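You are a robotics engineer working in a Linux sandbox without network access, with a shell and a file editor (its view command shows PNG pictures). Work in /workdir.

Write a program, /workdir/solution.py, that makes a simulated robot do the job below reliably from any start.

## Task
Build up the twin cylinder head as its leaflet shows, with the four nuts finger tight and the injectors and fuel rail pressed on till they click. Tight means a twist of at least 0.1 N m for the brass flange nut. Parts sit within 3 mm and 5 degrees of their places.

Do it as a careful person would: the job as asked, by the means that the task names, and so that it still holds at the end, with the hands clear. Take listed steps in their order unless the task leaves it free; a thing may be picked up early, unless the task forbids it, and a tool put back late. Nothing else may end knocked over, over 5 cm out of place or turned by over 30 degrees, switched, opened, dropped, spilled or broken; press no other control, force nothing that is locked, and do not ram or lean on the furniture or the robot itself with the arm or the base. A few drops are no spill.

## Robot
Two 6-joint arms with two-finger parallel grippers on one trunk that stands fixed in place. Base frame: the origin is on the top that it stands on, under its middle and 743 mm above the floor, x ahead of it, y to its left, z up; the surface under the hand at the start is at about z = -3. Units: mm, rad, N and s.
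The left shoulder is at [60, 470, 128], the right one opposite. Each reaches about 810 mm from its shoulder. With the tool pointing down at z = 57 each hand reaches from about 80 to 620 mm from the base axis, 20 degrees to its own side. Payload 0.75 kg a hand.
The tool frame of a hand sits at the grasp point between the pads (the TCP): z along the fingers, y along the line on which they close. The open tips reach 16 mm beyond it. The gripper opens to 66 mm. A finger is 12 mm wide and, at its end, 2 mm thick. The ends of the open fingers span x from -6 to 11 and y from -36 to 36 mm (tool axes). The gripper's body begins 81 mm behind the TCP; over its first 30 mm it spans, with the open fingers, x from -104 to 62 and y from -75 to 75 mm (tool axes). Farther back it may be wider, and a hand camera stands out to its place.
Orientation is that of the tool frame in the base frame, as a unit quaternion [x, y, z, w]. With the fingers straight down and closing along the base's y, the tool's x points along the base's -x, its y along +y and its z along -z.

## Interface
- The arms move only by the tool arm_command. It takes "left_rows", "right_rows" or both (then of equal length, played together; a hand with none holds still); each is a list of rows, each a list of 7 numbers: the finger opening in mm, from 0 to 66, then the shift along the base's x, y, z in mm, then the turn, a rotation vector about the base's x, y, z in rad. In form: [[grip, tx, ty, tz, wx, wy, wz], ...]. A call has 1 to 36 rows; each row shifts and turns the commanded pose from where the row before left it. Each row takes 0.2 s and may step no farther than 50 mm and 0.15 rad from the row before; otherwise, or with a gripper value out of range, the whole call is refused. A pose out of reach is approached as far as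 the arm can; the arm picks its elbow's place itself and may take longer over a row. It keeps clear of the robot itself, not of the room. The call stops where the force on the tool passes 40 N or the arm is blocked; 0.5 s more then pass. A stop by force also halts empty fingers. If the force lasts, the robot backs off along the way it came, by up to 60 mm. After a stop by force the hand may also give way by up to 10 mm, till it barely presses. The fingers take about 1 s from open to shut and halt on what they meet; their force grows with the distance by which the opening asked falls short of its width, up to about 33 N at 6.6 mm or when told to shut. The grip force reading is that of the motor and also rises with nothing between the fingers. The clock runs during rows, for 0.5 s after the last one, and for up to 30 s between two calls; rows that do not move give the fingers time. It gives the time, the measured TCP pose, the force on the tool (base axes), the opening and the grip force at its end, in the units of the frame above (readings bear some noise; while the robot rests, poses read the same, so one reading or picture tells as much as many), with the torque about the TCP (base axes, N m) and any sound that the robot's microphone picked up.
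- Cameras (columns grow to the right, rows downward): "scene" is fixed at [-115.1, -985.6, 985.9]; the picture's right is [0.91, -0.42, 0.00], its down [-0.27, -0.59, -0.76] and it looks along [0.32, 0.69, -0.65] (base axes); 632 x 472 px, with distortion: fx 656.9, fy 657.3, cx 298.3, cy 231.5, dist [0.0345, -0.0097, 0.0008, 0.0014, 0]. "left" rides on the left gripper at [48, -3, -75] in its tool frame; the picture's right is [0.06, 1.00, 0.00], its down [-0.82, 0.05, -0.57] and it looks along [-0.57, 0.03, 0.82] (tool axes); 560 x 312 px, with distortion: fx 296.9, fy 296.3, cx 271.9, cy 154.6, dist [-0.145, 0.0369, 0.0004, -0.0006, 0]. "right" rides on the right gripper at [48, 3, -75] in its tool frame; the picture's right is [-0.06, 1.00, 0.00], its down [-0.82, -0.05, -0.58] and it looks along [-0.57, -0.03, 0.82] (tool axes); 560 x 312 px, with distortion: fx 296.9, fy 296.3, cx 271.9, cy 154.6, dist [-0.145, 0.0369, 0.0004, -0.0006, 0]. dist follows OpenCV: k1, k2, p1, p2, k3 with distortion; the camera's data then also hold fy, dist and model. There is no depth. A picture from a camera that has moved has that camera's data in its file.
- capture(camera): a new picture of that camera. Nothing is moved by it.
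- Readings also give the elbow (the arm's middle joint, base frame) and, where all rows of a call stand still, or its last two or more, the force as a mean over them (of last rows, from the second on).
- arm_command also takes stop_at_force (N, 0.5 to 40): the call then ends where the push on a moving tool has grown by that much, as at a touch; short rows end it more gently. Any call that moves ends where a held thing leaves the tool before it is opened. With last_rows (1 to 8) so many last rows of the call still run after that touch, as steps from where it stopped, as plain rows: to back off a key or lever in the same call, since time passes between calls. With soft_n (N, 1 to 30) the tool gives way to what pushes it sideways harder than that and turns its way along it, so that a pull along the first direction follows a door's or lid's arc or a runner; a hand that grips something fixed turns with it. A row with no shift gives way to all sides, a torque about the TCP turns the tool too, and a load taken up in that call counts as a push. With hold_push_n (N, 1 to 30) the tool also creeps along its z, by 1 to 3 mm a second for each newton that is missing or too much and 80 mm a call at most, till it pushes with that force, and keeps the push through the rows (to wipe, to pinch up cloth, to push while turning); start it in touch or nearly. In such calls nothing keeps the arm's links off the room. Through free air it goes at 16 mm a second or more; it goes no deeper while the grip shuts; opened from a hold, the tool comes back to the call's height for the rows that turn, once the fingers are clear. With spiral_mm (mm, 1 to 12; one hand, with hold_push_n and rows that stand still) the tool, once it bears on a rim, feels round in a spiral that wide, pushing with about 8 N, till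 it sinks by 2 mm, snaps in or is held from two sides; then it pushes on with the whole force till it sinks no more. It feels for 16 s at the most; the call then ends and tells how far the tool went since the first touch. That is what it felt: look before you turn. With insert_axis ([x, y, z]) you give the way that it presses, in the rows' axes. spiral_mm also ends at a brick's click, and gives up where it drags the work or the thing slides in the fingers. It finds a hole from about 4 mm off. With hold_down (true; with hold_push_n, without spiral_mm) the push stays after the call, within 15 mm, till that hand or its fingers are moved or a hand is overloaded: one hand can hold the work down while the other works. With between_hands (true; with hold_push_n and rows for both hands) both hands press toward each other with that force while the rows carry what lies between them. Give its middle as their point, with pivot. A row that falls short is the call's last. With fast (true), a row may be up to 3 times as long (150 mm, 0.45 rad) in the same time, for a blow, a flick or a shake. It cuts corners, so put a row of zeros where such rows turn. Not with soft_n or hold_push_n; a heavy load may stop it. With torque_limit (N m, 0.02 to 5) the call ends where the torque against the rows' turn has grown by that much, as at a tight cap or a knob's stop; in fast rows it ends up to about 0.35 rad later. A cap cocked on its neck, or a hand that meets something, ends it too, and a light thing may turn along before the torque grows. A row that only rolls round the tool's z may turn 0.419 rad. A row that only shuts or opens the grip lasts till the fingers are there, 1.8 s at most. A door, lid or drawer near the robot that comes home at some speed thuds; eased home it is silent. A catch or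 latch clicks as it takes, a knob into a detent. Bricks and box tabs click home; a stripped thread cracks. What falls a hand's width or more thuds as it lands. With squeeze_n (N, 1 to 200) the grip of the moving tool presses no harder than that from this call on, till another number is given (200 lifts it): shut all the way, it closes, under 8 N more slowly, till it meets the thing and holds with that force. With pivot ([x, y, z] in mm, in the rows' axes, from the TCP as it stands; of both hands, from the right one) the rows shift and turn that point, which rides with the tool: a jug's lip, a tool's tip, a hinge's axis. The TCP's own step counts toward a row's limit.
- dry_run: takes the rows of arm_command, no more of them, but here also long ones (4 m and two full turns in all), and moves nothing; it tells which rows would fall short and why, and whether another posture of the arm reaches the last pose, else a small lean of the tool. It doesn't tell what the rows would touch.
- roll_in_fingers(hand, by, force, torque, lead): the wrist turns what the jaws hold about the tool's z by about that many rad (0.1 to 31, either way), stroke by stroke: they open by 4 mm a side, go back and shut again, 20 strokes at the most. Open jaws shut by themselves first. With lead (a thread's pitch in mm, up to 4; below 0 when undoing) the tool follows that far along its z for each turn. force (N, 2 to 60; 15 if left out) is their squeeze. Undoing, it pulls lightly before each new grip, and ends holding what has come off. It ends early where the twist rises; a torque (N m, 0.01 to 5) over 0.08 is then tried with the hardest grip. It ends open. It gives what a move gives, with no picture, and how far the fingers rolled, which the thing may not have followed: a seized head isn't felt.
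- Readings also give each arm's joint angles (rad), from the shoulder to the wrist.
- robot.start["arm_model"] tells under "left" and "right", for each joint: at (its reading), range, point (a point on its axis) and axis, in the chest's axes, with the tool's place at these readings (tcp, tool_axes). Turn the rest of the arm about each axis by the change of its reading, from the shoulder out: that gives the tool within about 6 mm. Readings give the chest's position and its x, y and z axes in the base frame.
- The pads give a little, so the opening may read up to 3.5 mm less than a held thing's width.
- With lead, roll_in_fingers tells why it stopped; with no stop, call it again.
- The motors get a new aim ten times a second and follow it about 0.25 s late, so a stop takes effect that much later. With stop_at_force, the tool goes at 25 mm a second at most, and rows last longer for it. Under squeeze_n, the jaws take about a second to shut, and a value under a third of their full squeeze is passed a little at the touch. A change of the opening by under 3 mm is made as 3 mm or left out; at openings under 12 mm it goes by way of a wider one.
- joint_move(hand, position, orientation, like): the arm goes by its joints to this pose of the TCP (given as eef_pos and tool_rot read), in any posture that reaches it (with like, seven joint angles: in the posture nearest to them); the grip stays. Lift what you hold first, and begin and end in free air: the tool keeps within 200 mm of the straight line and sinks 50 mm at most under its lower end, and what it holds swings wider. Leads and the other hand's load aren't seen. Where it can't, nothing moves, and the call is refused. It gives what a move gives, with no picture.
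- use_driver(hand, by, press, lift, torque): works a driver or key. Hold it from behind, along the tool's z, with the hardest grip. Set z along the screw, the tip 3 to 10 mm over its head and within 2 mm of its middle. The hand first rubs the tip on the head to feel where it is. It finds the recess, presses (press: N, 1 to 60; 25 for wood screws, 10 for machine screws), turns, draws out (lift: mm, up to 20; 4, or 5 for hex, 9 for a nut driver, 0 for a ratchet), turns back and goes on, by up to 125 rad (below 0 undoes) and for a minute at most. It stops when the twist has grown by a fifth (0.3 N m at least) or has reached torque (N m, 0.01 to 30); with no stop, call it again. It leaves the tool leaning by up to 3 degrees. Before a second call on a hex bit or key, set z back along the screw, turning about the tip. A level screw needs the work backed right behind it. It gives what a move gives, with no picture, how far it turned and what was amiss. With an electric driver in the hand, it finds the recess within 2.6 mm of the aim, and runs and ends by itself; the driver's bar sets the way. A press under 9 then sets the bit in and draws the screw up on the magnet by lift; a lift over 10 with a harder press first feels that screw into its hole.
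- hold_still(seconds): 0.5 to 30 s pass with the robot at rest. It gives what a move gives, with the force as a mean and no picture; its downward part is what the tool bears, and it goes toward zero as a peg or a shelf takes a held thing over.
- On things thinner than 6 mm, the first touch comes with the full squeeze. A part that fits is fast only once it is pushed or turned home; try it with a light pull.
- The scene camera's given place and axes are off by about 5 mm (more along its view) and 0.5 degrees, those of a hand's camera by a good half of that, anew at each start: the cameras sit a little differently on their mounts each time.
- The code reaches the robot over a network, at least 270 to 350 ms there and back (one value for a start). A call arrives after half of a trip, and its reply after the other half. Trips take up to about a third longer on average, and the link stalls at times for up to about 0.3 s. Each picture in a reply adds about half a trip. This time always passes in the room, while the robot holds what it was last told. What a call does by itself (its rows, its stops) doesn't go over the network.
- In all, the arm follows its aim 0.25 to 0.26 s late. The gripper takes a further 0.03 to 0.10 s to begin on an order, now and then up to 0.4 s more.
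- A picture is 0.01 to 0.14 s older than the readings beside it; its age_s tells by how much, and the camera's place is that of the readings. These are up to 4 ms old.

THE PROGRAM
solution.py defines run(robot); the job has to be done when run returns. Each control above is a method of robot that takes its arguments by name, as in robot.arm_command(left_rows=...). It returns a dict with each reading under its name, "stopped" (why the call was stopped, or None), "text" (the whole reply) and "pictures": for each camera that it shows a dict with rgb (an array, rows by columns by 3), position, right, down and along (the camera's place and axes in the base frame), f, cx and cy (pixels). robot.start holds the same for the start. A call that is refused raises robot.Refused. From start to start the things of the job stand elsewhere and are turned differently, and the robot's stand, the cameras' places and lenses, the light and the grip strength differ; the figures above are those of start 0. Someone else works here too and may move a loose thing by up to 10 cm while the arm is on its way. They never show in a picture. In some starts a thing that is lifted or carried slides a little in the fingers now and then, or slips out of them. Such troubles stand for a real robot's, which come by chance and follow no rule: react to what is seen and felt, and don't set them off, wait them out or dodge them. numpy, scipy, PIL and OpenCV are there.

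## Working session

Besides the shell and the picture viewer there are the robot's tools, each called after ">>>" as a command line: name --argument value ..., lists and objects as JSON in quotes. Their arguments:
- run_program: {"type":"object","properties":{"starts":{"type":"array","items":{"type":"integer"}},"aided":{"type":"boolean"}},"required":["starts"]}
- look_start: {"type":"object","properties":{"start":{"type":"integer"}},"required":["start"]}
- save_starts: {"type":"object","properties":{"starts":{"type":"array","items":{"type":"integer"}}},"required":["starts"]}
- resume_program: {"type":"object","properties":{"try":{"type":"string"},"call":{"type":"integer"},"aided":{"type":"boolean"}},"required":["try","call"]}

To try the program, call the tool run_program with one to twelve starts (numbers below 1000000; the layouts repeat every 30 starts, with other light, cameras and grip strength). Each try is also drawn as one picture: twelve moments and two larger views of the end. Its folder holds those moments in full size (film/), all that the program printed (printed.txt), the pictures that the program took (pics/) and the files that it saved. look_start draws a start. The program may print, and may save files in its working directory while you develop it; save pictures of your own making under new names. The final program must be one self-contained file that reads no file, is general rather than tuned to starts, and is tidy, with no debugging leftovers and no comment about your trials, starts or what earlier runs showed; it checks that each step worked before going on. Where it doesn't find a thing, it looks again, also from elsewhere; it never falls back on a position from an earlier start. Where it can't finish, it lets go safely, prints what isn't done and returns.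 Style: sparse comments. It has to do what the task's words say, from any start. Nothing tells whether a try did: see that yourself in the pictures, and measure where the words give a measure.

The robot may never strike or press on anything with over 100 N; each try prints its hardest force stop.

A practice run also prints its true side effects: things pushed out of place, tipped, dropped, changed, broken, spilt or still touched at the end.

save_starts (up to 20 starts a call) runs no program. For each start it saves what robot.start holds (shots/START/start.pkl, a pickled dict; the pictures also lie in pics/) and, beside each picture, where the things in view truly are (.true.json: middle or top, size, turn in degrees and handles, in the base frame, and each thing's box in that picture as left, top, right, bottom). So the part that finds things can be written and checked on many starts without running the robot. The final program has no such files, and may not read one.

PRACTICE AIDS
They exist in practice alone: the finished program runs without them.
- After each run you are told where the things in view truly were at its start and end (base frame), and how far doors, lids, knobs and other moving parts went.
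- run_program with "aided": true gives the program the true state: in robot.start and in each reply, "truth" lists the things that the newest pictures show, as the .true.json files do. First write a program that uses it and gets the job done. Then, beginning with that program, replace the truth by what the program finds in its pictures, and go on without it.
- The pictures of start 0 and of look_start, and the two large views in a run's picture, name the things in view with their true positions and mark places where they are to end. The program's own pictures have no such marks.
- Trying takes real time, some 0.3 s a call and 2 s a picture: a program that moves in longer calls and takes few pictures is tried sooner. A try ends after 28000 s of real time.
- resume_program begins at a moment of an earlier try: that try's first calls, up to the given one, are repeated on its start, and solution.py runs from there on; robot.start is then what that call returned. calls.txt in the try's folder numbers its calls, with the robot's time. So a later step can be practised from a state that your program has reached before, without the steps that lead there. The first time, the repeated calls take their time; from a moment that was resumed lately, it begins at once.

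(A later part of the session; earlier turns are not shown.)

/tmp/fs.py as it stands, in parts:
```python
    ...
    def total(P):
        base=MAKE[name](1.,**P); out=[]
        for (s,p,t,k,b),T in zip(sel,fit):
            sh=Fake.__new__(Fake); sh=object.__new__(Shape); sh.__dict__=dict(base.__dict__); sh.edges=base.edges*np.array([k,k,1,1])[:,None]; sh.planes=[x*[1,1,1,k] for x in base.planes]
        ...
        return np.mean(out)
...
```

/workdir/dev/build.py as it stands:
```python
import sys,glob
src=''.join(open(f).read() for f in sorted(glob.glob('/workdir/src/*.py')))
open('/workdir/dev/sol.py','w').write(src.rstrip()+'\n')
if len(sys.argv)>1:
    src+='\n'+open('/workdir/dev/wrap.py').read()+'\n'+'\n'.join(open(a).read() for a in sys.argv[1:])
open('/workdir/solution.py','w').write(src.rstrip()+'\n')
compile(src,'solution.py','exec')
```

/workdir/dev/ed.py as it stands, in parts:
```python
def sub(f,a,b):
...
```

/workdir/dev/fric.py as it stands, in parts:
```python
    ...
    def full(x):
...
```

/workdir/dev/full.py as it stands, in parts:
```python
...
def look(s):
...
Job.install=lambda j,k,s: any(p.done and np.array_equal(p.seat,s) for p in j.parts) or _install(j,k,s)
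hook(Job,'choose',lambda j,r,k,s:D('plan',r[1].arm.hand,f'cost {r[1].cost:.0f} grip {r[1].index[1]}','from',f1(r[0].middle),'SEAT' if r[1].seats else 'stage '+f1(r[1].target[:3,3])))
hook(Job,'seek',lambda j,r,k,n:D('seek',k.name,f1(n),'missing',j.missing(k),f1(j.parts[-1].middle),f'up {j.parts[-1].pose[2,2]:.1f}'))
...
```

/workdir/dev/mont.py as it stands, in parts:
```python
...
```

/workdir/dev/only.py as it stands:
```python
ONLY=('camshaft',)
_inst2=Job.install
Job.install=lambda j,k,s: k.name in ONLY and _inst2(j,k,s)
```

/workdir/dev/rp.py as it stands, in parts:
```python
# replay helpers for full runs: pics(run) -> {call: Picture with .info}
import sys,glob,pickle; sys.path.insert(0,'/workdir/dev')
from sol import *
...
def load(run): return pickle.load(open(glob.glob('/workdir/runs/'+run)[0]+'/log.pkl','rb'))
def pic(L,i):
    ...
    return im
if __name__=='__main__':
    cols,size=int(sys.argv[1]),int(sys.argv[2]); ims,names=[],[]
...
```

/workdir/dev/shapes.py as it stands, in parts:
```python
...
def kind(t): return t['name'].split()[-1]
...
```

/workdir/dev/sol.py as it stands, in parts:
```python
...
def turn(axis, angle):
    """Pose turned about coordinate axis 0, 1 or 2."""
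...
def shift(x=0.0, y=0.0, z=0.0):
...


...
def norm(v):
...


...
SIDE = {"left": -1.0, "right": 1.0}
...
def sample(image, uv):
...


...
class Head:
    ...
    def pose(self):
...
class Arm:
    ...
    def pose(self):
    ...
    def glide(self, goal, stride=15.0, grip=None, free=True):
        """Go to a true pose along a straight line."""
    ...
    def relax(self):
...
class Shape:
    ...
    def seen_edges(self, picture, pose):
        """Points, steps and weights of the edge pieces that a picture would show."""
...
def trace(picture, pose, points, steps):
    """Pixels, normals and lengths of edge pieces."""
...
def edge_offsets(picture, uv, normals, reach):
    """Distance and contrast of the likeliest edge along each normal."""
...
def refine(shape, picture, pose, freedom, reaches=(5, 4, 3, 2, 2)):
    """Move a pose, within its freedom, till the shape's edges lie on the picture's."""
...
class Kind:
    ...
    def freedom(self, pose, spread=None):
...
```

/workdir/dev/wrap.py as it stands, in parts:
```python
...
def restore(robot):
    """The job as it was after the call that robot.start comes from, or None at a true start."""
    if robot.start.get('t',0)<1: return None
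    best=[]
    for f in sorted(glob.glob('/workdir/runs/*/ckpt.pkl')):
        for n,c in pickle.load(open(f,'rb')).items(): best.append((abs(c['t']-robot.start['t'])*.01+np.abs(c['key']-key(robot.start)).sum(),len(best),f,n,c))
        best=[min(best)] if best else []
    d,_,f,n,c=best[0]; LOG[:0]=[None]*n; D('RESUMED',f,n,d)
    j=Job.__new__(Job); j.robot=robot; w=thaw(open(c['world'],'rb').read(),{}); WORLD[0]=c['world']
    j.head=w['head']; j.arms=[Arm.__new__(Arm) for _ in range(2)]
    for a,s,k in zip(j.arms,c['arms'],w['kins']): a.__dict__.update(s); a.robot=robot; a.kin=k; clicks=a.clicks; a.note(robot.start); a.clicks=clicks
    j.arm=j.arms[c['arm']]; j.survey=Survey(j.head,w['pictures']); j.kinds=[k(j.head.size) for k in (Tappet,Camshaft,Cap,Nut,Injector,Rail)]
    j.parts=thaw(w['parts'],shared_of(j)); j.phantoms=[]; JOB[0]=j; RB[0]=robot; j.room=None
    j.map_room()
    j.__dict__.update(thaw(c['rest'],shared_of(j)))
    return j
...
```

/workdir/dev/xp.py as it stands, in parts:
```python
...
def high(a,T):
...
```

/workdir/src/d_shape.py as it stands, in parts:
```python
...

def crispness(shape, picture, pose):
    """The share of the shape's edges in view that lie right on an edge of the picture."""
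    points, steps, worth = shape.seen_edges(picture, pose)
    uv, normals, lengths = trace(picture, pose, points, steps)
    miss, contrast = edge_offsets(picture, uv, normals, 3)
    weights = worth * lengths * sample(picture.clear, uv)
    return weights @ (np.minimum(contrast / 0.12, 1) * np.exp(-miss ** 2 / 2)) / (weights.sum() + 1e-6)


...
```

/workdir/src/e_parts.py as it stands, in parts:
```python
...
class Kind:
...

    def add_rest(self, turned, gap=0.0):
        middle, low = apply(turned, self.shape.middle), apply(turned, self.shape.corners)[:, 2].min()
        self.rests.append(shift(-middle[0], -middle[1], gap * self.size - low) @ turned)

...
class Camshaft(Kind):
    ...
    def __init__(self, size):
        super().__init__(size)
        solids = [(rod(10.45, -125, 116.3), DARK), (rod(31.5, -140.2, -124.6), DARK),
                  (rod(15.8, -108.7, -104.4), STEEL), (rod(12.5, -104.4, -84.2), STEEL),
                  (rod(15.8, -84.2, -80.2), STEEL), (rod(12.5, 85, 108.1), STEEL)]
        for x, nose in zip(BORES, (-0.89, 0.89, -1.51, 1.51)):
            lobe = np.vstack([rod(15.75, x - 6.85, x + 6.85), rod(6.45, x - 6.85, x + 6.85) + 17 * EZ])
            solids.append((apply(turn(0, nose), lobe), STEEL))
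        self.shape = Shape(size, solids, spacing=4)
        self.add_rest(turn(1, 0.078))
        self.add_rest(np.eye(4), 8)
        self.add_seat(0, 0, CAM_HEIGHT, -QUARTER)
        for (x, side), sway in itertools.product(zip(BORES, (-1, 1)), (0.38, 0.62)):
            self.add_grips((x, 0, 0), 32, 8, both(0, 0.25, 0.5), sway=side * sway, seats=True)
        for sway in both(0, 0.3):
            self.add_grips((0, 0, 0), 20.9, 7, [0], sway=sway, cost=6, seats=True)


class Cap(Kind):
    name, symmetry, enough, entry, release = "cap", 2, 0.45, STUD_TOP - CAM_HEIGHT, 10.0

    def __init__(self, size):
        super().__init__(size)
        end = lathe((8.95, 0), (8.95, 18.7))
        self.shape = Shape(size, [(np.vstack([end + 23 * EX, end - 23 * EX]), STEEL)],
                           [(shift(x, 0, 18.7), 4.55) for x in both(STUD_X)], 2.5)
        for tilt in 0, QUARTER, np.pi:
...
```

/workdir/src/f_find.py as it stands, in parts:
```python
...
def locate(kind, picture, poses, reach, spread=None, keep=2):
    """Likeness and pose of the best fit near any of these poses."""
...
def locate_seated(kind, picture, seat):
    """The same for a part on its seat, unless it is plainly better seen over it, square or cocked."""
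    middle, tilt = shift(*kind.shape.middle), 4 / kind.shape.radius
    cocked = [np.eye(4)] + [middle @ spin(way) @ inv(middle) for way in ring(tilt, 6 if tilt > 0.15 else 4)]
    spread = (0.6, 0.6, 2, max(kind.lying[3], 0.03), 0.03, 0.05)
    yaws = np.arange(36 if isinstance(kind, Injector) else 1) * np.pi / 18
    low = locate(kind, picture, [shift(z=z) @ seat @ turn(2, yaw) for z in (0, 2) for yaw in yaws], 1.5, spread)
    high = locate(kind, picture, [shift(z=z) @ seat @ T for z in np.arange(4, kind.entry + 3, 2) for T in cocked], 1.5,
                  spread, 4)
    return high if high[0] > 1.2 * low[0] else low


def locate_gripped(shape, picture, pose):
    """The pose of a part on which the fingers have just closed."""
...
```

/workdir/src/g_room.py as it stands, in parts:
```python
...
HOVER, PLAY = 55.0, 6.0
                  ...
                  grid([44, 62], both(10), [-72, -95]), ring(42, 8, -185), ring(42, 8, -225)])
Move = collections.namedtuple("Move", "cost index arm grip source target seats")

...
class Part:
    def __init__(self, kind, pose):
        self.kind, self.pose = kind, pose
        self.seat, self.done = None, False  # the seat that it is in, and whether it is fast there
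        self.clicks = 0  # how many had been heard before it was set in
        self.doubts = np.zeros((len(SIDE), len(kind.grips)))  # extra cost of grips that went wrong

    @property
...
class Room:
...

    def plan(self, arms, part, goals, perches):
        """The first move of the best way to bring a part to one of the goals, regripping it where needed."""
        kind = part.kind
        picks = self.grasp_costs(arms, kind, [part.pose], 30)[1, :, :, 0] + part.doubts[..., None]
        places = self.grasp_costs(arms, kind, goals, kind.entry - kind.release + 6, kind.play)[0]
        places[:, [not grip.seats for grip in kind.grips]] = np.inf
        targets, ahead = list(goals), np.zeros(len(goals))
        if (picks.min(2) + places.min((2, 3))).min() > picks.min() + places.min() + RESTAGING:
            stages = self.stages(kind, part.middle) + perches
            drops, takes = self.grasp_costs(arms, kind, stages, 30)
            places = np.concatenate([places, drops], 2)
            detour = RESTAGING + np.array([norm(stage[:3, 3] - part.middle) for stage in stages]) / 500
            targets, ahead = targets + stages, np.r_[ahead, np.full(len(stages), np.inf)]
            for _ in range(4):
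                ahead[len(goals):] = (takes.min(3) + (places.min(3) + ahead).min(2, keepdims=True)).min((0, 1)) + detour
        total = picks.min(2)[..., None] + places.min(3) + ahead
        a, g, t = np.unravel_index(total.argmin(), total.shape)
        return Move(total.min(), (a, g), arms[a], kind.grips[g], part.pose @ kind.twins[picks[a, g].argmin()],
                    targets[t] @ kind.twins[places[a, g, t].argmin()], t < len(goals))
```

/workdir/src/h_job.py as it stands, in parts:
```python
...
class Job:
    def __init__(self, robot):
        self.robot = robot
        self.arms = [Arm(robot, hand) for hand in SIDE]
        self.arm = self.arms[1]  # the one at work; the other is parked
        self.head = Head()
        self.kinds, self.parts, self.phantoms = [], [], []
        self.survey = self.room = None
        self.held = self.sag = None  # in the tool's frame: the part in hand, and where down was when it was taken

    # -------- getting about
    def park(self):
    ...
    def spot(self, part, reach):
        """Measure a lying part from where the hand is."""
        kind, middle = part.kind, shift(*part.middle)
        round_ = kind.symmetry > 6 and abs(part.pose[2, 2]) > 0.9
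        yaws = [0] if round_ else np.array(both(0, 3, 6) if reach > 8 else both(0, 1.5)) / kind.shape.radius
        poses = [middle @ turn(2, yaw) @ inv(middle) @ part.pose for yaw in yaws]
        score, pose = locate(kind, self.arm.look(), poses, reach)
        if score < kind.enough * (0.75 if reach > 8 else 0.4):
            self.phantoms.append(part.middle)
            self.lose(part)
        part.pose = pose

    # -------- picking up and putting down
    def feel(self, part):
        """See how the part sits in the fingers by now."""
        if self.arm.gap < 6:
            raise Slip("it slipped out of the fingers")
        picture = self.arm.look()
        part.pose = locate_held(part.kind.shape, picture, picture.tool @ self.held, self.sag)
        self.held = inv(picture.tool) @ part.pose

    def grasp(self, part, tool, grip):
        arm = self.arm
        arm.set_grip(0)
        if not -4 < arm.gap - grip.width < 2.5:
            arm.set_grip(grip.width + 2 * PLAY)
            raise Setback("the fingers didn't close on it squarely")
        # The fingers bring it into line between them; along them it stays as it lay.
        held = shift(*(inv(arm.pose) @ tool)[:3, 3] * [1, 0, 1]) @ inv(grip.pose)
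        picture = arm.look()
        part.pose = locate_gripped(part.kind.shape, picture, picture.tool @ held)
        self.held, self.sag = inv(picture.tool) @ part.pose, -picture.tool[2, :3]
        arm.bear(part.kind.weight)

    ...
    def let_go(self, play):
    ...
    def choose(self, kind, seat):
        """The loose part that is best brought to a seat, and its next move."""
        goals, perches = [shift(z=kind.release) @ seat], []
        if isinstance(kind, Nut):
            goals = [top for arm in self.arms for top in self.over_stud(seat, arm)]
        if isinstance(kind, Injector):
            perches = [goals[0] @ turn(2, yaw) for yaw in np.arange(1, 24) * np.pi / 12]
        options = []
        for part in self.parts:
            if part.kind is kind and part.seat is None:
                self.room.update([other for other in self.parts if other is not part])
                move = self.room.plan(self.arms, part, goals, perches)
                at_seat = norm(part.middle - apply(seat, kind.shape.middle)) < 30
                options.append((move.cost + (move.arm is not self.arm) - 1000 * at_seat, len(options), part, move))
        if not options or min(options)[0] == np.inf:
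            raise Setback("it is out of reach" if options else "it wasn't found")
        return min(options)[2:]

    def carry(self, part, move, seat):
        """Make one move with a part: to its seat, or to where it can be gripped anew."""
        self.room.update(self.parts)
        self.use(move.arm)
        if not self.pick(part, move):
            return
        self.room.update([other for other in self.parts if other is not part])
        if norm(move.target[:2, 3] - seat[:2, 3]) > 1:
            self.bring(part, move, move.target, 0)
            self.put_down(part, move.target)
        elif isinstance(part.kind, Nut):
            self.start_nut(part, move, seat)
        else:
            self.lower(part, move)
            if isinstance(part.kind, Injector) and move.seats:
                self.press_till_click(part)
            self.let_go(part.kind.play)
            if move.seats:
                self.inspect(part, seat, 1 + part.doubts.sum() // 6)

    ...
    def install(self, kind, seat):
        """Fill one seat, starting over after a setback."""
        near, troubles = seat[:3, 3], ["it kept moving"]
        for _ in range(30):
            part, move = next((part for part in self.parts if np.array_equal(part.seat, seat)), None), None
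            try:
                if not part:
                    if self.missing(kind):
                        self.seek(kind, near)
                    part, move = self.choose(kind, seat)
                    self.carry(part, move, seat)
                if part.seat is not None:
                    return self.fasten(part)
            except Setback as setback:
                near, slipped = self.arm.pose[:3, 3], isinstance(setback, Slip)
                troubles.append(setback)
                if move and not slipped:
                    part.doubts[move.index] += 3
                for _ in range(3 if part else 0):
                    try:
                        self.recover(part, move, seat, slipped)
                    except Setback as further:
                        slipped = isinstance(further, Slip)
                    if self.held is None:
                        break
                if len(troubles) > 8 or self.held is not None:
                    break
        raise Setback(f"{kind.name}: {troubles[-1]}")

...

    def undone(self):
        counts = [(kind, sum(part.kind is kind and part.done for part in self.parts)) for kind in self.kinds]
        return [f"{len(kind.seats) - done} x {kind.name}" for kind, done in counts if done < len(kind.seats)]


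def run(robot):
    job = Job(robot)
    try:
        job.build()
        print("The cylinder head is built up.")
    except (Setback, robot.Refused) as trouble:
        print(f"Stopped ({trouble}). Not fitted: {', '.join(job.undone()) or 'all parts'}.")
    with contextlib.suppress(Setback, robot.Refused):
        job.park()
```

View /workdir/v/a.jpg

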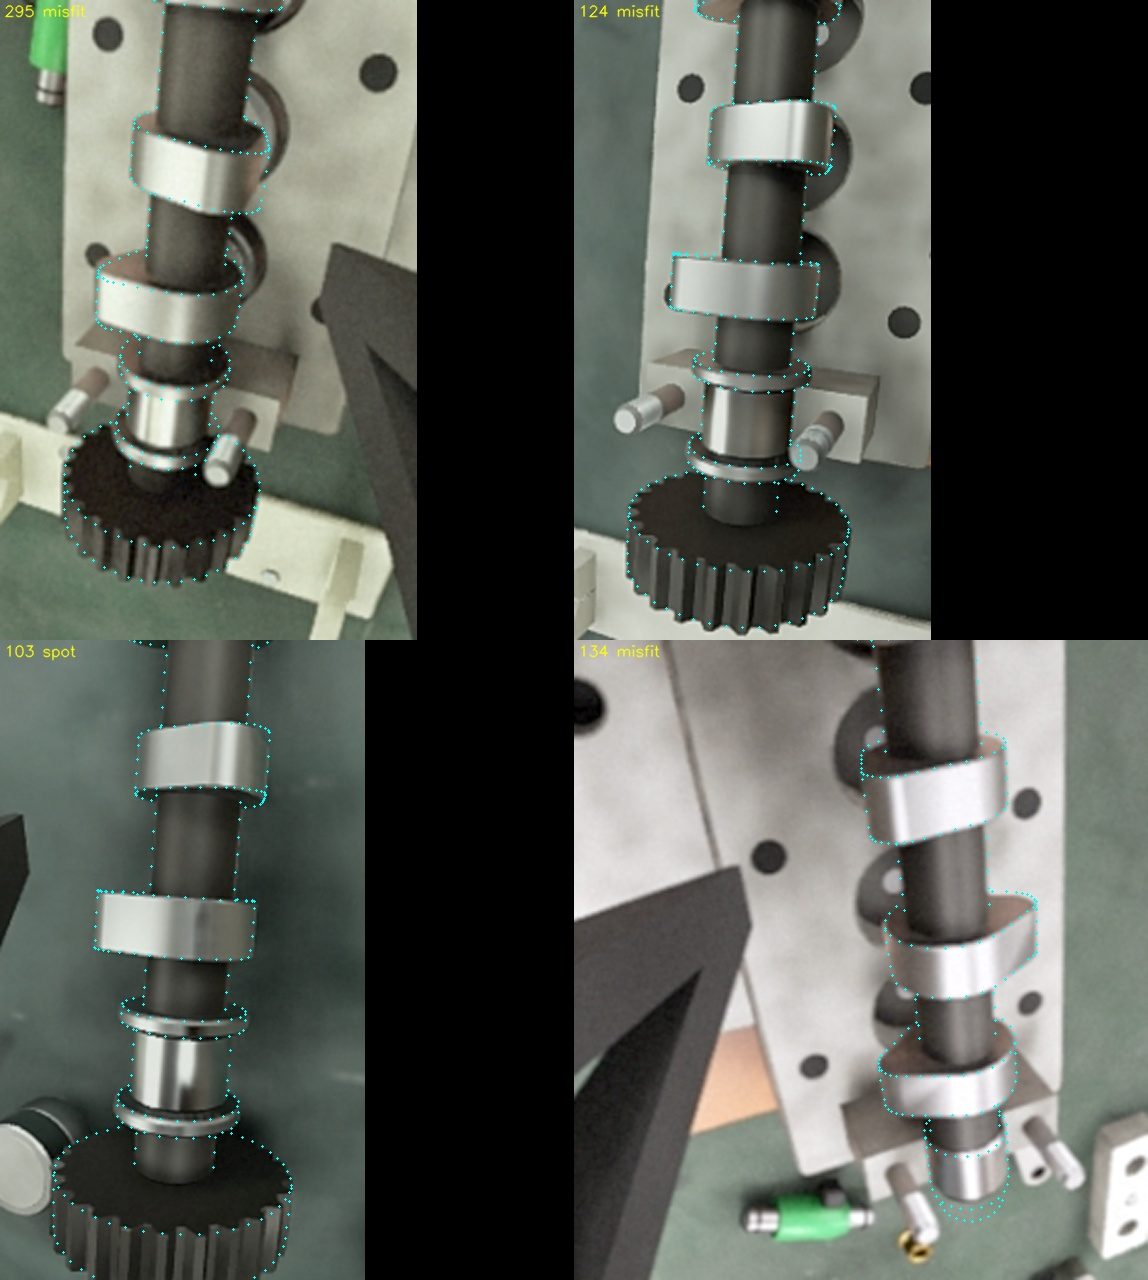

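```bash
cd /workdir && cat > /tmp/camset.py <<'E'
import sys; sys.path.insert(0,'/workdir/dev')
from rp import *
out=[]
for d in sorted(glob.glob('/workdir/runs/0*')):
    run=d.split('/')[-1]
    if run<'019': continue
    try: L=load(run)
    except Exception: continue
    out+=[(run,i,e) for i,e in enumerate(L) if e and e[3].get('kind')=='Camshaft' and any('camsh' in t['name'] for t in e[2].get('truth') or [])]
pickle.dump(out,open('/workdir/cache/cams.pkl','wb')); print(len(out))
E
python3 /tmp/camset.py; cat > dev/troll.py <<'E'
import sys; sys.path.insert(0,'/workdir/dev')
from rp import *
S=pickle.load(open('/workdir/cache/cams.pkl','rb'))
def roll_of(T): return np.degrees(np.arctan2(T[2,1],T[2,2]))
def nose_merit(kind,p,pose):
    pts,steps,worth=kind.shape.seen_edges(p,pose); r=norm(pts[:,1:])/kind.size; nose=(r>16.5)&(r<25)
    uv,n,l=trace(p,pose,pts[nose],steps[nose]); miss,c=edge_offsets(p,uv,n,3); w=l*sample(p.clear,uv)
    return w@(np.minimum(c/.2,1)*np.exp(-miss**2/2))/(w.sum()+1e-6)
if __name__=='__main__':
  for run,i,e in S:
    p=pic({i:e},i); t=next(t for t in p.truth if 'camsh' in t['name']); pitch=np.degrees(np.arcsin(p.pose[2,0]))
    T=refine(p.kind.shape,p,p.pose,p.kind.freedom(p.pose,(1,1,1,.2,.01,.01)))
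    a=np.arange(-24,24.1,1); m=np.array([nose_merit(p.kind,p,T@turn(0,np.radians(x))) for x in a]); w=np.exp((m-m.max())/.02)
    print(run,i,e[3]['tag'][:3],f"true {np.sqrt(max(t['tilt']**2-pitch**2,0)):.0f} was {roll_of(p.pose):.0f} ref {roll_of(T):.0f} now {roll_of(T)+a@w/w.sum():.1f} m {m.max():.2f}")
E
python3 dev/troll.py | paste - - | sed 's/_start/s/g'
```

```text
236
019s2 195 spo true 9 was 9 ref 8 now 9.5 m 0.86	019s2 197 spo true 9 was 10 ref 10 now 9.2 m 0.82
019s2 205 fee true 9 was 10 ref 9 now 8.9 m 0.81	019s2 208 fee true 1 was 0 ref 1 now 0.8 m 0.76
019s2 214 fee true 1 was -0 ref 1 now 0.9 m 0.87	019s2 216 fee true 1 was 1 ref 1 now 0.0 m 0.82
019s2 220 mis true 8 was -0 ref -1 now -5.5 m 0.81	020s1 280 spo true 0 was 0 ref 0 now 0.0 m 0.74
020s1 282 spo true 0 was 0 ref 0 now 0.0 m 0.78	020s1 285 fee true 0 was 0 ref 1 now 0.3 m 0.67
020s1 288 fee true 0 was -1 ref -1 now -0.9 m 0.80	020s1 295 fee true 1 was 0 ref 0 now 0.5 m 0.81
020s1 297 fee true 1 was 1 ref 1 now 0.9 m 0.81	020s1 299 fee true 2 was 1 ref 1 now 0.4 m 0.83
020s1 301 fee true 0 was 1 ref 1 now 1.6 m 0.81	020s1 303 fee true 3 was 2 ref 2 now 2.0 m 0.79
020s1 305 fee true 3 was 2 ref 2 now 2.2 m 0.74	020s1 307 fee true 1 was 0 ref -0 now 0.2 m 0.80
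020s1 311 fee true 1 was 0 ref 0 now 0.1 m 0.85	020s1 313 fee true 1 was -0 ref 0 now 0.1 m 0.81
020s1 315 fee true 1 was 1 ref 1 now 0.1 m 0.82	020s1 317 fee true 2 was 1 ref 1 now 1.1 m 0.79
020s1 319 fee true 1 was 2 ref 2 now 1.2 m 0.80	020s1 321 fee true 2 was -0 ref -0 now -0.9 m 0.79
020s1 327 fee true 1 was -0 ref 0 now -0.5 m 0.82	020s1 329 fee true 1 was 0 ref 0 now -0.2 m 0.80
020s1 331 fee true 1 was 1 ref 1 now 0.5 m 0.82	020s1 333 fee true 1 was 1 ref 1 now -0.0 m 0.81
020s1 335 fee true 2 was 0 ref 0 now -0.3 m 0.84	020s1 339 fee true 1 was 0 ref -0 now -0.4 m 0.87
020s1 341 fee true 1 was 1 ref 1 now -0.0 m 0.82	020s1 343 fee true 1 was 1 ref 2 now 1.5 m 0.83
020s1 345 fee true 1 was 2 ref 3 now 2.5 m 0.89	020s1 347 fee true 2 was 1 ref 1 now 0.2 m 0.82
020s1 353 fee true 2 was 0 ref 1 now 0.6 m 0.88	020s1 355 fee true 0 was 1 ref 1 now 0.8 m 0.84
020s1 357 fee true 0 was 2 ref 2 now 2.2 m 0.77	020s1 359 fee true 1 was 3 ref 4 now 4.3 m 0.86
020s1 361 fee true 2 was 3 ref 5 now 5.8 m 0.82	020s1 363 fee true 2 was 4 ref 5 now 5.7 m 0.86
020s1 365 fee true 2 was 1 ref 2 now 3.0 m 0.84	020s1 371 fee true 3 was 0 ref 2 now 1.7 m 0.87
020s1 373 fee true 3 was 1 ref 1 now 1.6 m 0.87	020s1 375 fee true 2 was 1 ref 2 now 2.4 m 0.82
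020s1 377 fee true 2 was 2 ref 3 now 3.4 m 0.81	020s1 379 fee true 3 was 1 ref 1 now 1.8 m 0.81
020s1 389 spo true 12 was -12 ref -12 now -12.6 m 0.70	020s1 391 spo true 12 was -12 ref -12 now -12.3 m 0.68
020s1 393 spo true 12 was -11 ref -10 now -12.5 m 0.67	020s1 398 fee true 13 was -11 ref -10 now -9.9 m 0.83
020s1 401 fee true 2 was -0 ref -0 now -0.7 m 0.82	020s1 406 fee true 2 was 0 ref 1 now 0.2 m 0.86
020s1 408 fee true 1 was 1 ref 1 now 0.2 m 0.85	020s1 410 fee true 1 was 2 ref 2 now 2.2 m 0.88
020s1 412 fee true 1 was 2 ref 2 now 2.4 m 0.87	020s1 414 fee true 2 was 0 ref 1 now 1.0 m 0.81
020s1 417 fee true 2 was 0 ref 1 now 0.6 m 0.84	020s1 419 fee true 1 was 1 ref 1 now 1.0 m 0.89
020s1 421 fee true 1 was 1 ref 2 now 2.0 m 0.85	020s1 423 fee true 1 was 2 ref 3 now 3.2 m 0.82
020s1 425 fee true 2 was 1 ref 1 now 1.7 m 0.86	020s1 432 fee true 2 was 1 ref 2 now 2.4 m 0.86
020s1 434 fee true 2 was 1 ref 2 now 1.8 m 0.82	020s1 436 fee true 1 was 2 ref 2 now 2.2 m 0.83
020s1 438 fee true 0 was 2 ref 3 now 2.8 m 0.87	020s1 440 fee true 3 was 0 ref 1 now 0.7 m 0.82
020s1 444 fee true 2 was 1 ref 1 now 1.5 m 0.81	020s1 446 fee true 1 was 1 ref 2 now 2.1 m 0.84
020s1 448 fee true 1 was 2 ref 3 now 3.2 m 0.84	020s1 450 fee true 1 was 3 ref 5 now 4.4 m 0.81
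020s1 452 fee true 3 was 1 ref 2 now 1.8 m 0.82	020s1 456 fee true 3 was 1 ref 3 now 2.4 m 0.82
020s1 458 fee true 2 was 1 ref 1 now 1.3 m 0.86	020s1 460 fee true 3 was 2 ref 4 now 4.7 m 0.82
020s1 462 fee true 2 was 2 ref 3 now 4.2 m 0.82	020s1 464 fee true 4 was 0 ref 1 now 1.5 m 0.82
020s1 472 fee true 3 was 1 ref 1 now 1.9 m 0.76	020s1 474 fee true 3 was 1 ref 2 now 2.3 m 0.82
020s1 476 fee true 2 was 2 ref 2 now 2.9 m 0.80	020s1 478 fee true 2 was 2 ref 3 now 3.0 m 0.79
020s1 480 fee true 4 was 0 ref 1 now 1.7 m 0.80	020s1 490 spo true 19 was -18 ref -19 now -18.7 m 0.84
020s1 492 spo true 19 was -19 ref -19 now -18.8 m 0.82	020s1 497 fee true 19 was -19 ref -20 now -19.6 m 0.71
020s1 500 fee true 1 was -0 ref -2 now -0.2 m 0.71	020s1 508 fee true 1 was 0 ref 0 now 1.7 m 0.62
020s1 510 fee true 1 was 0 ref -0 now 1.5 m 0.72	020s1 512 fee true 2 was 1 ref 2 now 2.0 m 0.69
020s1 514 fee true 2 was 1 ref 1 now 2.5 m 0.65	020s1 516 fee true 3 was 1 ref -1 now 1.9 m 0.62
020s1 518 fee true 3 was 1 ref 2 now 3.1 m 0.70	020s1 520 fee true 2 was -0 ref -1 now 1.0 m 0.65
020s1 527 fee true 1 was 0 ref -0 now 0.8 m 0.66	020s1 529 fee true 1 was 0 ref 0 now 1.9 m 0.65
020s1 531 fee true 4 was 1 ref 6 now 1.6 m 0.50	020s1 533 fee true 3 was 2 ref 3 now 2.9 m 0.55
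020s1 535 fee true 3 was 2 ref 2 now 2.0 m 0.74	020s1 537 fee true 2 was 0 ref -1 now 0.3 m 0.75
020s1 542 fee true 0 was -0 ref -2 now -0.2 m 0.74	020s1 544 fee true 0 was -0 ref -1 now 0.5 m 0.61
020s1 546 fee true 0 was -0 ref -2 now -0.2 m 0.74	020s1 548 fee true 1 was 0 ref -1 now 0.2 m 0.78
020s1 550 fee true 0 was 0 ref -1 now 0.4 m 0.77	020s1 552 fee true 3 was -1 ref -2 now -1.6 m 0.77
020s1 556 fee true 1 was 0 ref 0 now 0.3 m 0.77	020s1 558 fee true 1 was 0 ref 0 now 0.5 m 0.76
020s1 560 fee true 1 was -0 ref -0 now 0.1 m 0.73	020s1 565 fee true 1 was 0 ref 0 now 0.6 m 0.76
020s1 567 fee true 1 was 1 ref 0 now 1.3 m 0.75	020s1 569 fee true 1 was 1 ref 1 now 1.6 m 0.75
020s1 571 fee true 3 was 2 ref 1 now 1.5 m 0.73	020s1 573 fee true 0 was -0 ref -0 now -0.5 m 0.73
020s1 578 fee true 1 was -0 ref -0 now 0.5 m 0.75	020s1 580 fee true 1 was 0 ref 0 now 0.5 m 0.76
020s1 582 fee true 4 was 1 ref 0 now 0.0 m 0.60	020s1 584 fee true 4 was 1 ref 1 now 1.2 m 0.49
020s1 588 mis true 5 was -0 ref -3 now -4.0 m 0.39	020s1 594 spo true 4 was -4 ref -4 now -3.3 m 0.86
020s1 596 spo true 4 was -3 ref -3 now -2.9 m 0.82	020s1 603 fee true 3 was -3 ref -3 now -2.9 m 0.68
020s1 606 fee true 0 was -1 ref -2 now -1.2 m 0.70	020s1 611 fee true 1 was -0 ref -0 now 0.3 m 0.72
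020s1 613 fee true 1 was 1 ref 1 now 1.1 m 0.75	020s1 615 fee true 2 was 1 ref 1 now 1.3 m 0.78
020s1 617 fee true 2 was 1 ref 1 now 1.5 m 0.77	020s1 619 fee true 1 was -0 ref -0 now 0.1 m 0.75
020s1 625 fee true 0 was 0 ref 0 now 0.3 m 0.74	020s1 627 fee true 0 was 0 ref 0 now 0.6 m 0.74
020s1 629 fee true 1 was -0 ref -0 now -0.0 m 0.73	020s1 636 fee true 1 was 0 ref 0 now 0.5 m 0.76
020s1 638 fee true 1 was 0 ref 0 now 0.8 m 0.73	020s1 640 fee true 0 was 0 ref 0 now 1.0 m 0.64
020s1 648 fee true 1 was 0 ref -0 now 0.8 m 0.76	020s1 650 fee true 2 was 1 ref 0 now 0.9 m 0.73
020s1 652 fee true 2 was 1 ref 1 now 1.6 m 0.75	020s1 654 fee true 3 was 2 ref 2 now 2.5 m 0.75
020s1 656 fee true 3 was 2 ref 2 now 2.5 m 0.74	020s1 658 fee true 2 was -0 ref -0 now -0.2 m 0.74
020s1 663 fee true 0 was 0 ref -0 now 0.0 m 0.77	020s1 665 fee true 1 was 1 ref 1 now 0.6 m 0.77
020s1 667 fee true 2 was 1 ref 1 now 0.7 m 0.70	020s1 669 fee true 3 was 1 ref 1 now 1.3 m 0.69
020s1 671 fee true 4 was 2 ref 1 now 2.0 m 0.45	020s1 675 mis true 4 was -0 ref -1 now 3.2 m 0.37
020s12 190 spo true 8 was -6 ref -6 now -6.6 m 0.79	020s12 192 spo true 8 was -8 ref -7 now -7.5 m 0.76
020s12 197 fee true 9 was -8 ref -8 now -8.5 m 0.83	020s12 200 fee true 1 was 0 ref -0 now -0.6 m 0.81
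020s12 206 fee true 1 was -0 ref -1 now -0.9 m 0.80	020s12 208 fee true 1 was -1 ref -1 now -1.1 m 0.78
020s12 210 fee true 1 was -1 ref -2 now -1.5 m 0.77	020s12 214 mis true 19 was -0 ref -9 now -17.5 m 0.72
020s17 175 spo true 0 was 0 ref 0 now -0.5 m 0.77	020s17 177 spo true 0 was -1 ref -0 now -0.7 m 0.71
020s17 181 fee true 0 was -0 ref 1 now -0.1 m 0.66	020s17 184 fee true 0 was 0 ref 1 now 0.6 m 0.84
020s17 189 fee true 1 was 0 ref 1 now 1.0 m 0.81	020s17 191 fee true 1 was 1 ref -0 now 0.5 m 0.83
020s17 193 fee true 1 was 1 ref 1 now 0.9 m 0.84	020s17 195 fee true 1 was 1 ref 1 now 0.9 m 0.86
020s17 197 fee true 0 was 0 ref -0 now 0.1 m 0.84	020s17 205 fee true 0 was 0 ref 0 now 0.1 m 0.80
020s17 207 fee true 0 was 0 ref -0 now 0.0 m 0.78	020s17 211 mis true 6 was -0 ref -4 now -5.7 m 0.84
020s2 168 spo true 9 was 11 ref 12 now 10.7 m 0.89	020s2 170 spo true 9 was 10 ref 10 now 9.8 m 0.84
020s2 176 fee true 9 was 10 ref 10 now 10.4 m 0.70	020s2 179 fee true 1 was 1 ref 1 now 0.2 m 0.76
020s2 184 fee true 1 was 1 ref 1 now 1.4 m 0.72	020s2 186 fee true 1 was 1 ref 2 now 1.5 m 0.79
020s2 188 fee true 1 was 1 ref 2 now 2.5 m 0.73	020s2 192 mis true 3 was 0 ref 0 now -1.3 m 0.77
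020s29 273 spo true 8 was -4 ref -3 now -5.7 m 0.87	020s29 275 spo true 8 was -5 ref -6 now -7.5 m 0.87
020s29 285 spo true 9 was -7 ref -7 now -7.2 m 0.91	020s29 287 spo true 9 was -8 ref -8 now -9.1 m 0.84
020s29 296 spo true 9 was -8 ref -8 now -8.7 m 0.74	020s29 313 spo true 9 was -5 ref -6 now -7.2 m 0.93
020s29 315 spo true 9 was -8 ref -9 now -8.6 m 0.86	020s5 219 spo true 12 was -12 ref -13 now -12.3 m 0.66
020s5 221 spo true 12 was -13 ref -13 now -13.3 m 0.60	020s5 226 fee true 12 was -13 ref -14 now -13.3 m 0.68
020s5 238 spo true 7 was -8 ref -7 now -7.2 m 0.65	020s5 240 spo true 7 was -7 ref -7 now -7.2 m 0.61
020s5 245 fee true 7 was -7 ref -7 now -7.1 m 0.71	020s5 257 spo true 8 was -8 ref -9 now -8.1 m 0.72
020s5 259 spo true 8 was -7 ref -7 now -8.5 m 0.61	020s5 265 fee true 6 was -7 ref -6 now -6.5 m 0.66
020s5 278 spo true 8 was -8 ref -8 now -8.5 m 0.71	020s5 280 spo true 8 was -8 ref -8 now -8.7 m 0.63
020s5 284 fee true 8 was -9 ref -10 now -9.2 m 0.75	021s12 191 spo true 8 was -8 ref -8 now -9.4 m 0.82
021s12 193 spo true 8 was -8 ref -8 now -8.6 m 0.78	021s12 198 fee true 7 was -8 ref -8 now -7.7 m 0.76
021s12 201 fee true 2 was 1 ref 1 now 1.6 m 0.80	021s12 209 fee true 1 was 0 ref -0 now 0.6 m 0.78
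021s12 211 fee true 1 was -0 ref -0 now 0.2 m 0.78	021s12 213 fee true 0 was 0 ref 0 now 0.3 m 0.78
021s12 217 mis true 1 was 0 ref -0 now 0.0 m 0.79	021s17 268 spo true 0 was 0 ref 0 now -0.3 m 0.76
021s17 270 spo true 0 was 0 ref -0 now -0.6 m 0.69	021s17 274 fee true 0 was 0 ref 1 now -0.5 m 0.64
021s17 277 fee true 2 was 0 ref 1 now 0.1 m 0.81	021s17 281 fee true 1 was -0 ref -0 now -0.5 m 0.83
021s17 283 fee true 1 was -0 ref -1 now -0.3 m 0.80	021s17 285 fee true 1 was -0 ref -1 now -0.6 m 0.82
021s17 287 fee true 1 was -0 ref -1 now -0.6 m 0.80	021s17 289 fee true 1 was -0 ref -1 now -0.4 m 0.79
021s17 291 fee true 1 was -0 ref -1 now -0.6 m 0.79	021s17 295 mis true 15 was -0 ref -6 now -14.4 m 0.82
025s43 85 spo true 8 was -7 ref -7 now -7.0 m 0.76	025s43 87 spo true 8 was -7 ref -7 now -7.7 m 0.69
025s43 92 gra true 11 was -7 ref -12 now -11.3 m 0.70	025s43 96 fee true 5 was -0 ref -3 now -5.1 m 0.68
025s43 103 spo true 13 was -1 ref -1 now -11.7 m 0.64	025s43 105 spo true 13 was -6 ref -8 now -10.1 m 0.66
025s43 110 gra true 13 was -6 ref -7 now -7.8 m 0.75	025s43 114 fee true 8 was -2 ref -3 now -3.9 m 0.75
025s43 120 fee true 6 was 0 ref -2 now -3.7 m 0.80	025s43 124 mis true 8 was -2 ref -3 now -6.7 m 0.77
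025s52 85 spo true 10 was -9 ref -9 now -9.7 m 0.74	025s52 87 spo true 10 was -9 ref -9 now -9.0 m 0.71
025s52 89 spo true 9 was -10 ref -10 now -9.0 m 0.74	025s52 95 gra true 10 was -10 ref -10 now -9.6 m 0.58
025s52 100 fee true 13 was -3 ref -5 now -6.8 m 0.13	025s59 84 spo true 8 was -8 ref -8 now -7.9 m 0.84
025s59 87 spo true 8 was -7 ref -7 now -7.3 m 0.72	025s59 89 spo true 8 was -8 ref -8 now -8.6 m 0.76
025s59 98 gra true 8 was -8 ref -8 now -7.2 m 0.69	025s59 103 fee true 5 was 2 ref 4 now 2.6 m 0.65
025s59 111 spo true 8 was 7 ref 7 now 7.4 m 0.74	025s59 113 spo true 8 was 7 ref 7 now 7.5 m 0.66
025s59 119 gra true 8 was 8 ref 8 now 8.3 m 0.80	025s59 124 fee true 1 was -1 ref -1 now -0.5 m 0.76
025s59 130 fee true 0 was 0 ref -0 now 0.3 m 0.79	025s59 134 mis true 0 was -1 ref -1 now -0.9 m 0.80
```

```bash
cd /workdir && cat > /tmp/a.py <<'E'
import sys; sys.path.insert(0,'/workdir/dev')
from ed import *
sub('src/d_shape.py','def crispness(shape, picture, pose):','def crispness(shape, picture, pose, focus=None):')
sub('src/d_shape.py','weights = worth * lengths * sample(picture.clear, uv)','weights = (focus(points) if focus else worth) * lengths * sample(picture.clear, uv)')
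sub('src/e_parts.py','''    def add_rest(self''','''    def polish(self, picture, pose):
        """Improve a fitted pose by what is peculiar to the sort."""
        return pose

    def add_rest(self''')
sub('src/e_parts.py','''cost=6, seats=True)

''','''cost=6, seats=True)

    def polish(self, picture, pose):
        def on_nose(points):
            return abs(norm(points[:, 1:]) / self.size - 21) < 4.5

        rolls = np.linspace(-0.4, 0.4, 41)
        merits = np.array([crispness(self.shape, picture, pose @ turn(0, roll), on_nose) for roll in rolls])
        return pose @ turn(0, np.average(rolls, weights=np.exp(60 * merits - 12 * rolls ** 2)))

''')
sub('src/h_job.py','''        score, pose = locate(kind, self.arm.look(), poses, reach)
''','''        picture = self.arm.look()
        score, pose = locate(kind, picture, poses, reach)
''')
sub('src/h_job.py','''        part.pose = pose
''','''        part.pose = kind.polish(picture, pose)
''')
sub('src/h_job.py','part.pose = locate_gripped(part.kind.shape, picture, picture.tool @ held)','part.pose = part.kind.polish(picture, locate_gripped(part.kind.shape, picture, picture.tool @ held))')
sub('src/f_find.py','''    return high if high[0] > 1.2 * low[0] else low
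''','''    score, pose = high if high[0] > 1.2 * low[0] else low
    return score, kind.polish(picture, pose)
''')
E
python3 /tmp/a.py; python3 dev/build.py dev/full.py dev/only.py; cat > dev/troll.py <<'E'
import sys; sys.path.insert(0,'/workdir/dev')
from rp import *
S=pickle.load(open('/workdir/cache/cams.pkl','rb'))
def roll_of(T): return np.degrees(np.arctan2(T[2,1],T[2,2]))
E=[]
for run,i,e in S:
    if run=='020_start1' and e[3]['tag']=='feel': continue
    p=pic({i:e},i); t=next(t for t in p.truth if 'camsh' in t['name']); pitch=np.degrees(np.arcsin(p.pose[2,0]))
    r=roll_of(p.kind.polish(p,p.pose)); tr=np.sqrt(max(t['tilt']**2-pitch**2,0)); E.append(abs(r)-tr)
    if abs(E[-1])>2.2: print(run,i,e[3]['tag'],f'{tr:.0f} {r:.1f}',end=' | ')
print(len(E),np.mean(E),np.std(E))
E
python3 dev/troll.py
```

```text
019_start2 220 misfit 8 -5.5 | 020_start1 588 misfit 5 -0.0 | 025_start43 105 spot 13 -9.2 | 025_start43 110 grasp 13 -7.7 | 025_start43 114 feel 8 -4.3 | 025_start43 124 misfit 8 -5.5 | 025_start52 100 feel 13 -6.6 | 025_start59 103 feel 5 1.5 | 110 -0.4081599045393491 1.309037603601931
```

```bash
cd /workdir && cat > /tmp/a.py <<'E'
import sys; sys.path.insert(0,'/workdir/dev')
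from ed import *
sub('src/g_room.py','''        self.doubts = np.zeros((len(SIDE), len(kind.grips)))  # extra cost of grips that went wrong
''','')
sub('src/g_room.py','"cost index arm grip source target seats"','"cost arm grip source target seats"')
sub('src/g_room.py','def plan(self, arms, part, goals, perches):','def plan(self, arms, part, goals, perches, failures):')
sub('src/g_room.py',''' + part.doubts[..., None]
''','''
        tools = np.array([part.pose @ kind.twins @ grip.pose for grip in kind.grips])
        for move in failures:
            unlike = (((tools - move.source @ move.grip.pose) / [0.6, 0.6, 0.6, 40]) ** 2).sum((2, 3))
            picks[arms.index(move.arm)] += 4 * np.exp(-unlike)
''')
sub('src/g_room.py','Move(total.min(), (a, g), arms[a]','Move(total.min(), arms[a]')
sub('src/h_job.py','''        self.survey = self.room = None
''','''        self.survey = self.room = None
        self.failures = []  # the moves that went wrong at the present seat
''')
sub('src/h_job.py','goals, perches)','goals, perches, self.failures)')
sub('src/h_job.py','1 + part.doubts.sum() // 6','1 + len(self.failures) // 3')
sub('src/h_job.py','''        near, troubles = seat[:3, 3], ["it kept moving"]''','''        near, troubles, self.failures = seat[:3, 3], ["it kept moving"], []''')
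sub('src/h_job.py','part.doubts[move.index] += 3','self.failures.append(move)')
sub('src/h_job.py','''    def undone(self):''','''    def retire(self):
        """Set down whatever is still in hand, and get out of the way."""
        arm, height = self.arm, np.inf
        if self.held is not None:
            arm.relax()
            while arm.pose[2, 3] < height - 4:
                height = arm.pose[2, 3]
                arm.glide(shift(z=-10) @ arm.pose, 3, free=False)
            self.let_go(PLAY)
        self.park()

    def undone(self):''')
sub('src/h_job.py','''        job.park()''','''        job.retire()''')
sub('dev/full.py','grip {r[1].index[1]}','grip {[g is r[1].grip for g in k.grips].index(True)}')
E
python3 /tmp/a.py; python3 dev/build.py dev/full.py dev/only.py; cat dev/tplan.py; sed -i 's/j\.phantoms=\[\]; JOB/j.phantoms=[]; j.failures=[]; JOB/' dev/wrap.py
```

```text
from off import *
import time
KINDS=[Tappet,Camshaft,Cap,Nut,Injector,Rail]
def world(s):
    f=f'/tmp/world{s}.pkl'
    arms,head,pics,truth=quick(s); arms=list(arms.values()); sv=Survey(head,[p for p in pics if p.tag in('start','survey','cal')]); kinds=[K(head.size) for K in KINDS]
    if not os.path.exists(f):
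        pickle.dump([sv.find(k,k.rests[:2 if isinstance(k,(Camshaft,Injector)) else 1]) for k in kinds],open(f,'wb'))
    F=pickle.load(open(f,'rb')); parts=[Part(k,T) for k,x in zip(kinds,F) for _,T in x[:len(k.seats)]]
    return arms,head,sv,kinds,parts,F,Room(sv,parts,[a.kin.shoulder for a in arms])
def job_of(s):
    arms,head,sv,kinds,parts,F,room=world(s); j=Job.__new__(Job)
    j.arms,j.arm,j.head,j.kinds,j.parts,j.survey,j.room=arms,arms[0],head,kinds,parts,sv,room; return j
if __name__=='__main__':
  for s in eval(sys.argv[1]):
    j=job_of(s); t0=time.time(); out=[]
    for k in j.kinds:
        o=[k.name[:3]]; side=sum(p.middle[1] for p in j.parts if p.kind is k)
        for seat in sorted(k.seats,key=lambda seat:side*seat[1,3]):
            G=j.head.pose@seat; txt=''
            if len(sys.argv)>2 and k.name[:3] not in sys.argv[2:]:
                p=next(p for p in j.parts if p.kind is k and p.seat is None); p.pose=p.seat=G; continue
            for it in range(4):
                try: p,m=j.choose(k,G)
                except Setback as e: txt+='X'; break
                txt+=m.arm.hand[0].upper()+f'{m.cost:.0f}'; j.arm=m.arm
                if k.weight: txt+=f'(g{m.index[1]} T{10.2+m.arm.kin.overload(m.source@m.grip.pose,k.weight):.1f}/{10.2+m.arm.kin.overload(m.target@m.grip.pose,k.weight):.1f}'+(')' if m.seats else f' to {m.target[0,3]:.0f},{m.target[1,3]:.0f})')
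                p.pose=m.target
                if m.seats: break
            p.pose=p.seat=G; o.append(txt)
        if len(o)>1: out.append(' '.join(o))
    print(s,' | '.join(out),f'{time.time()-t0:.0f}s',flush=True)
```

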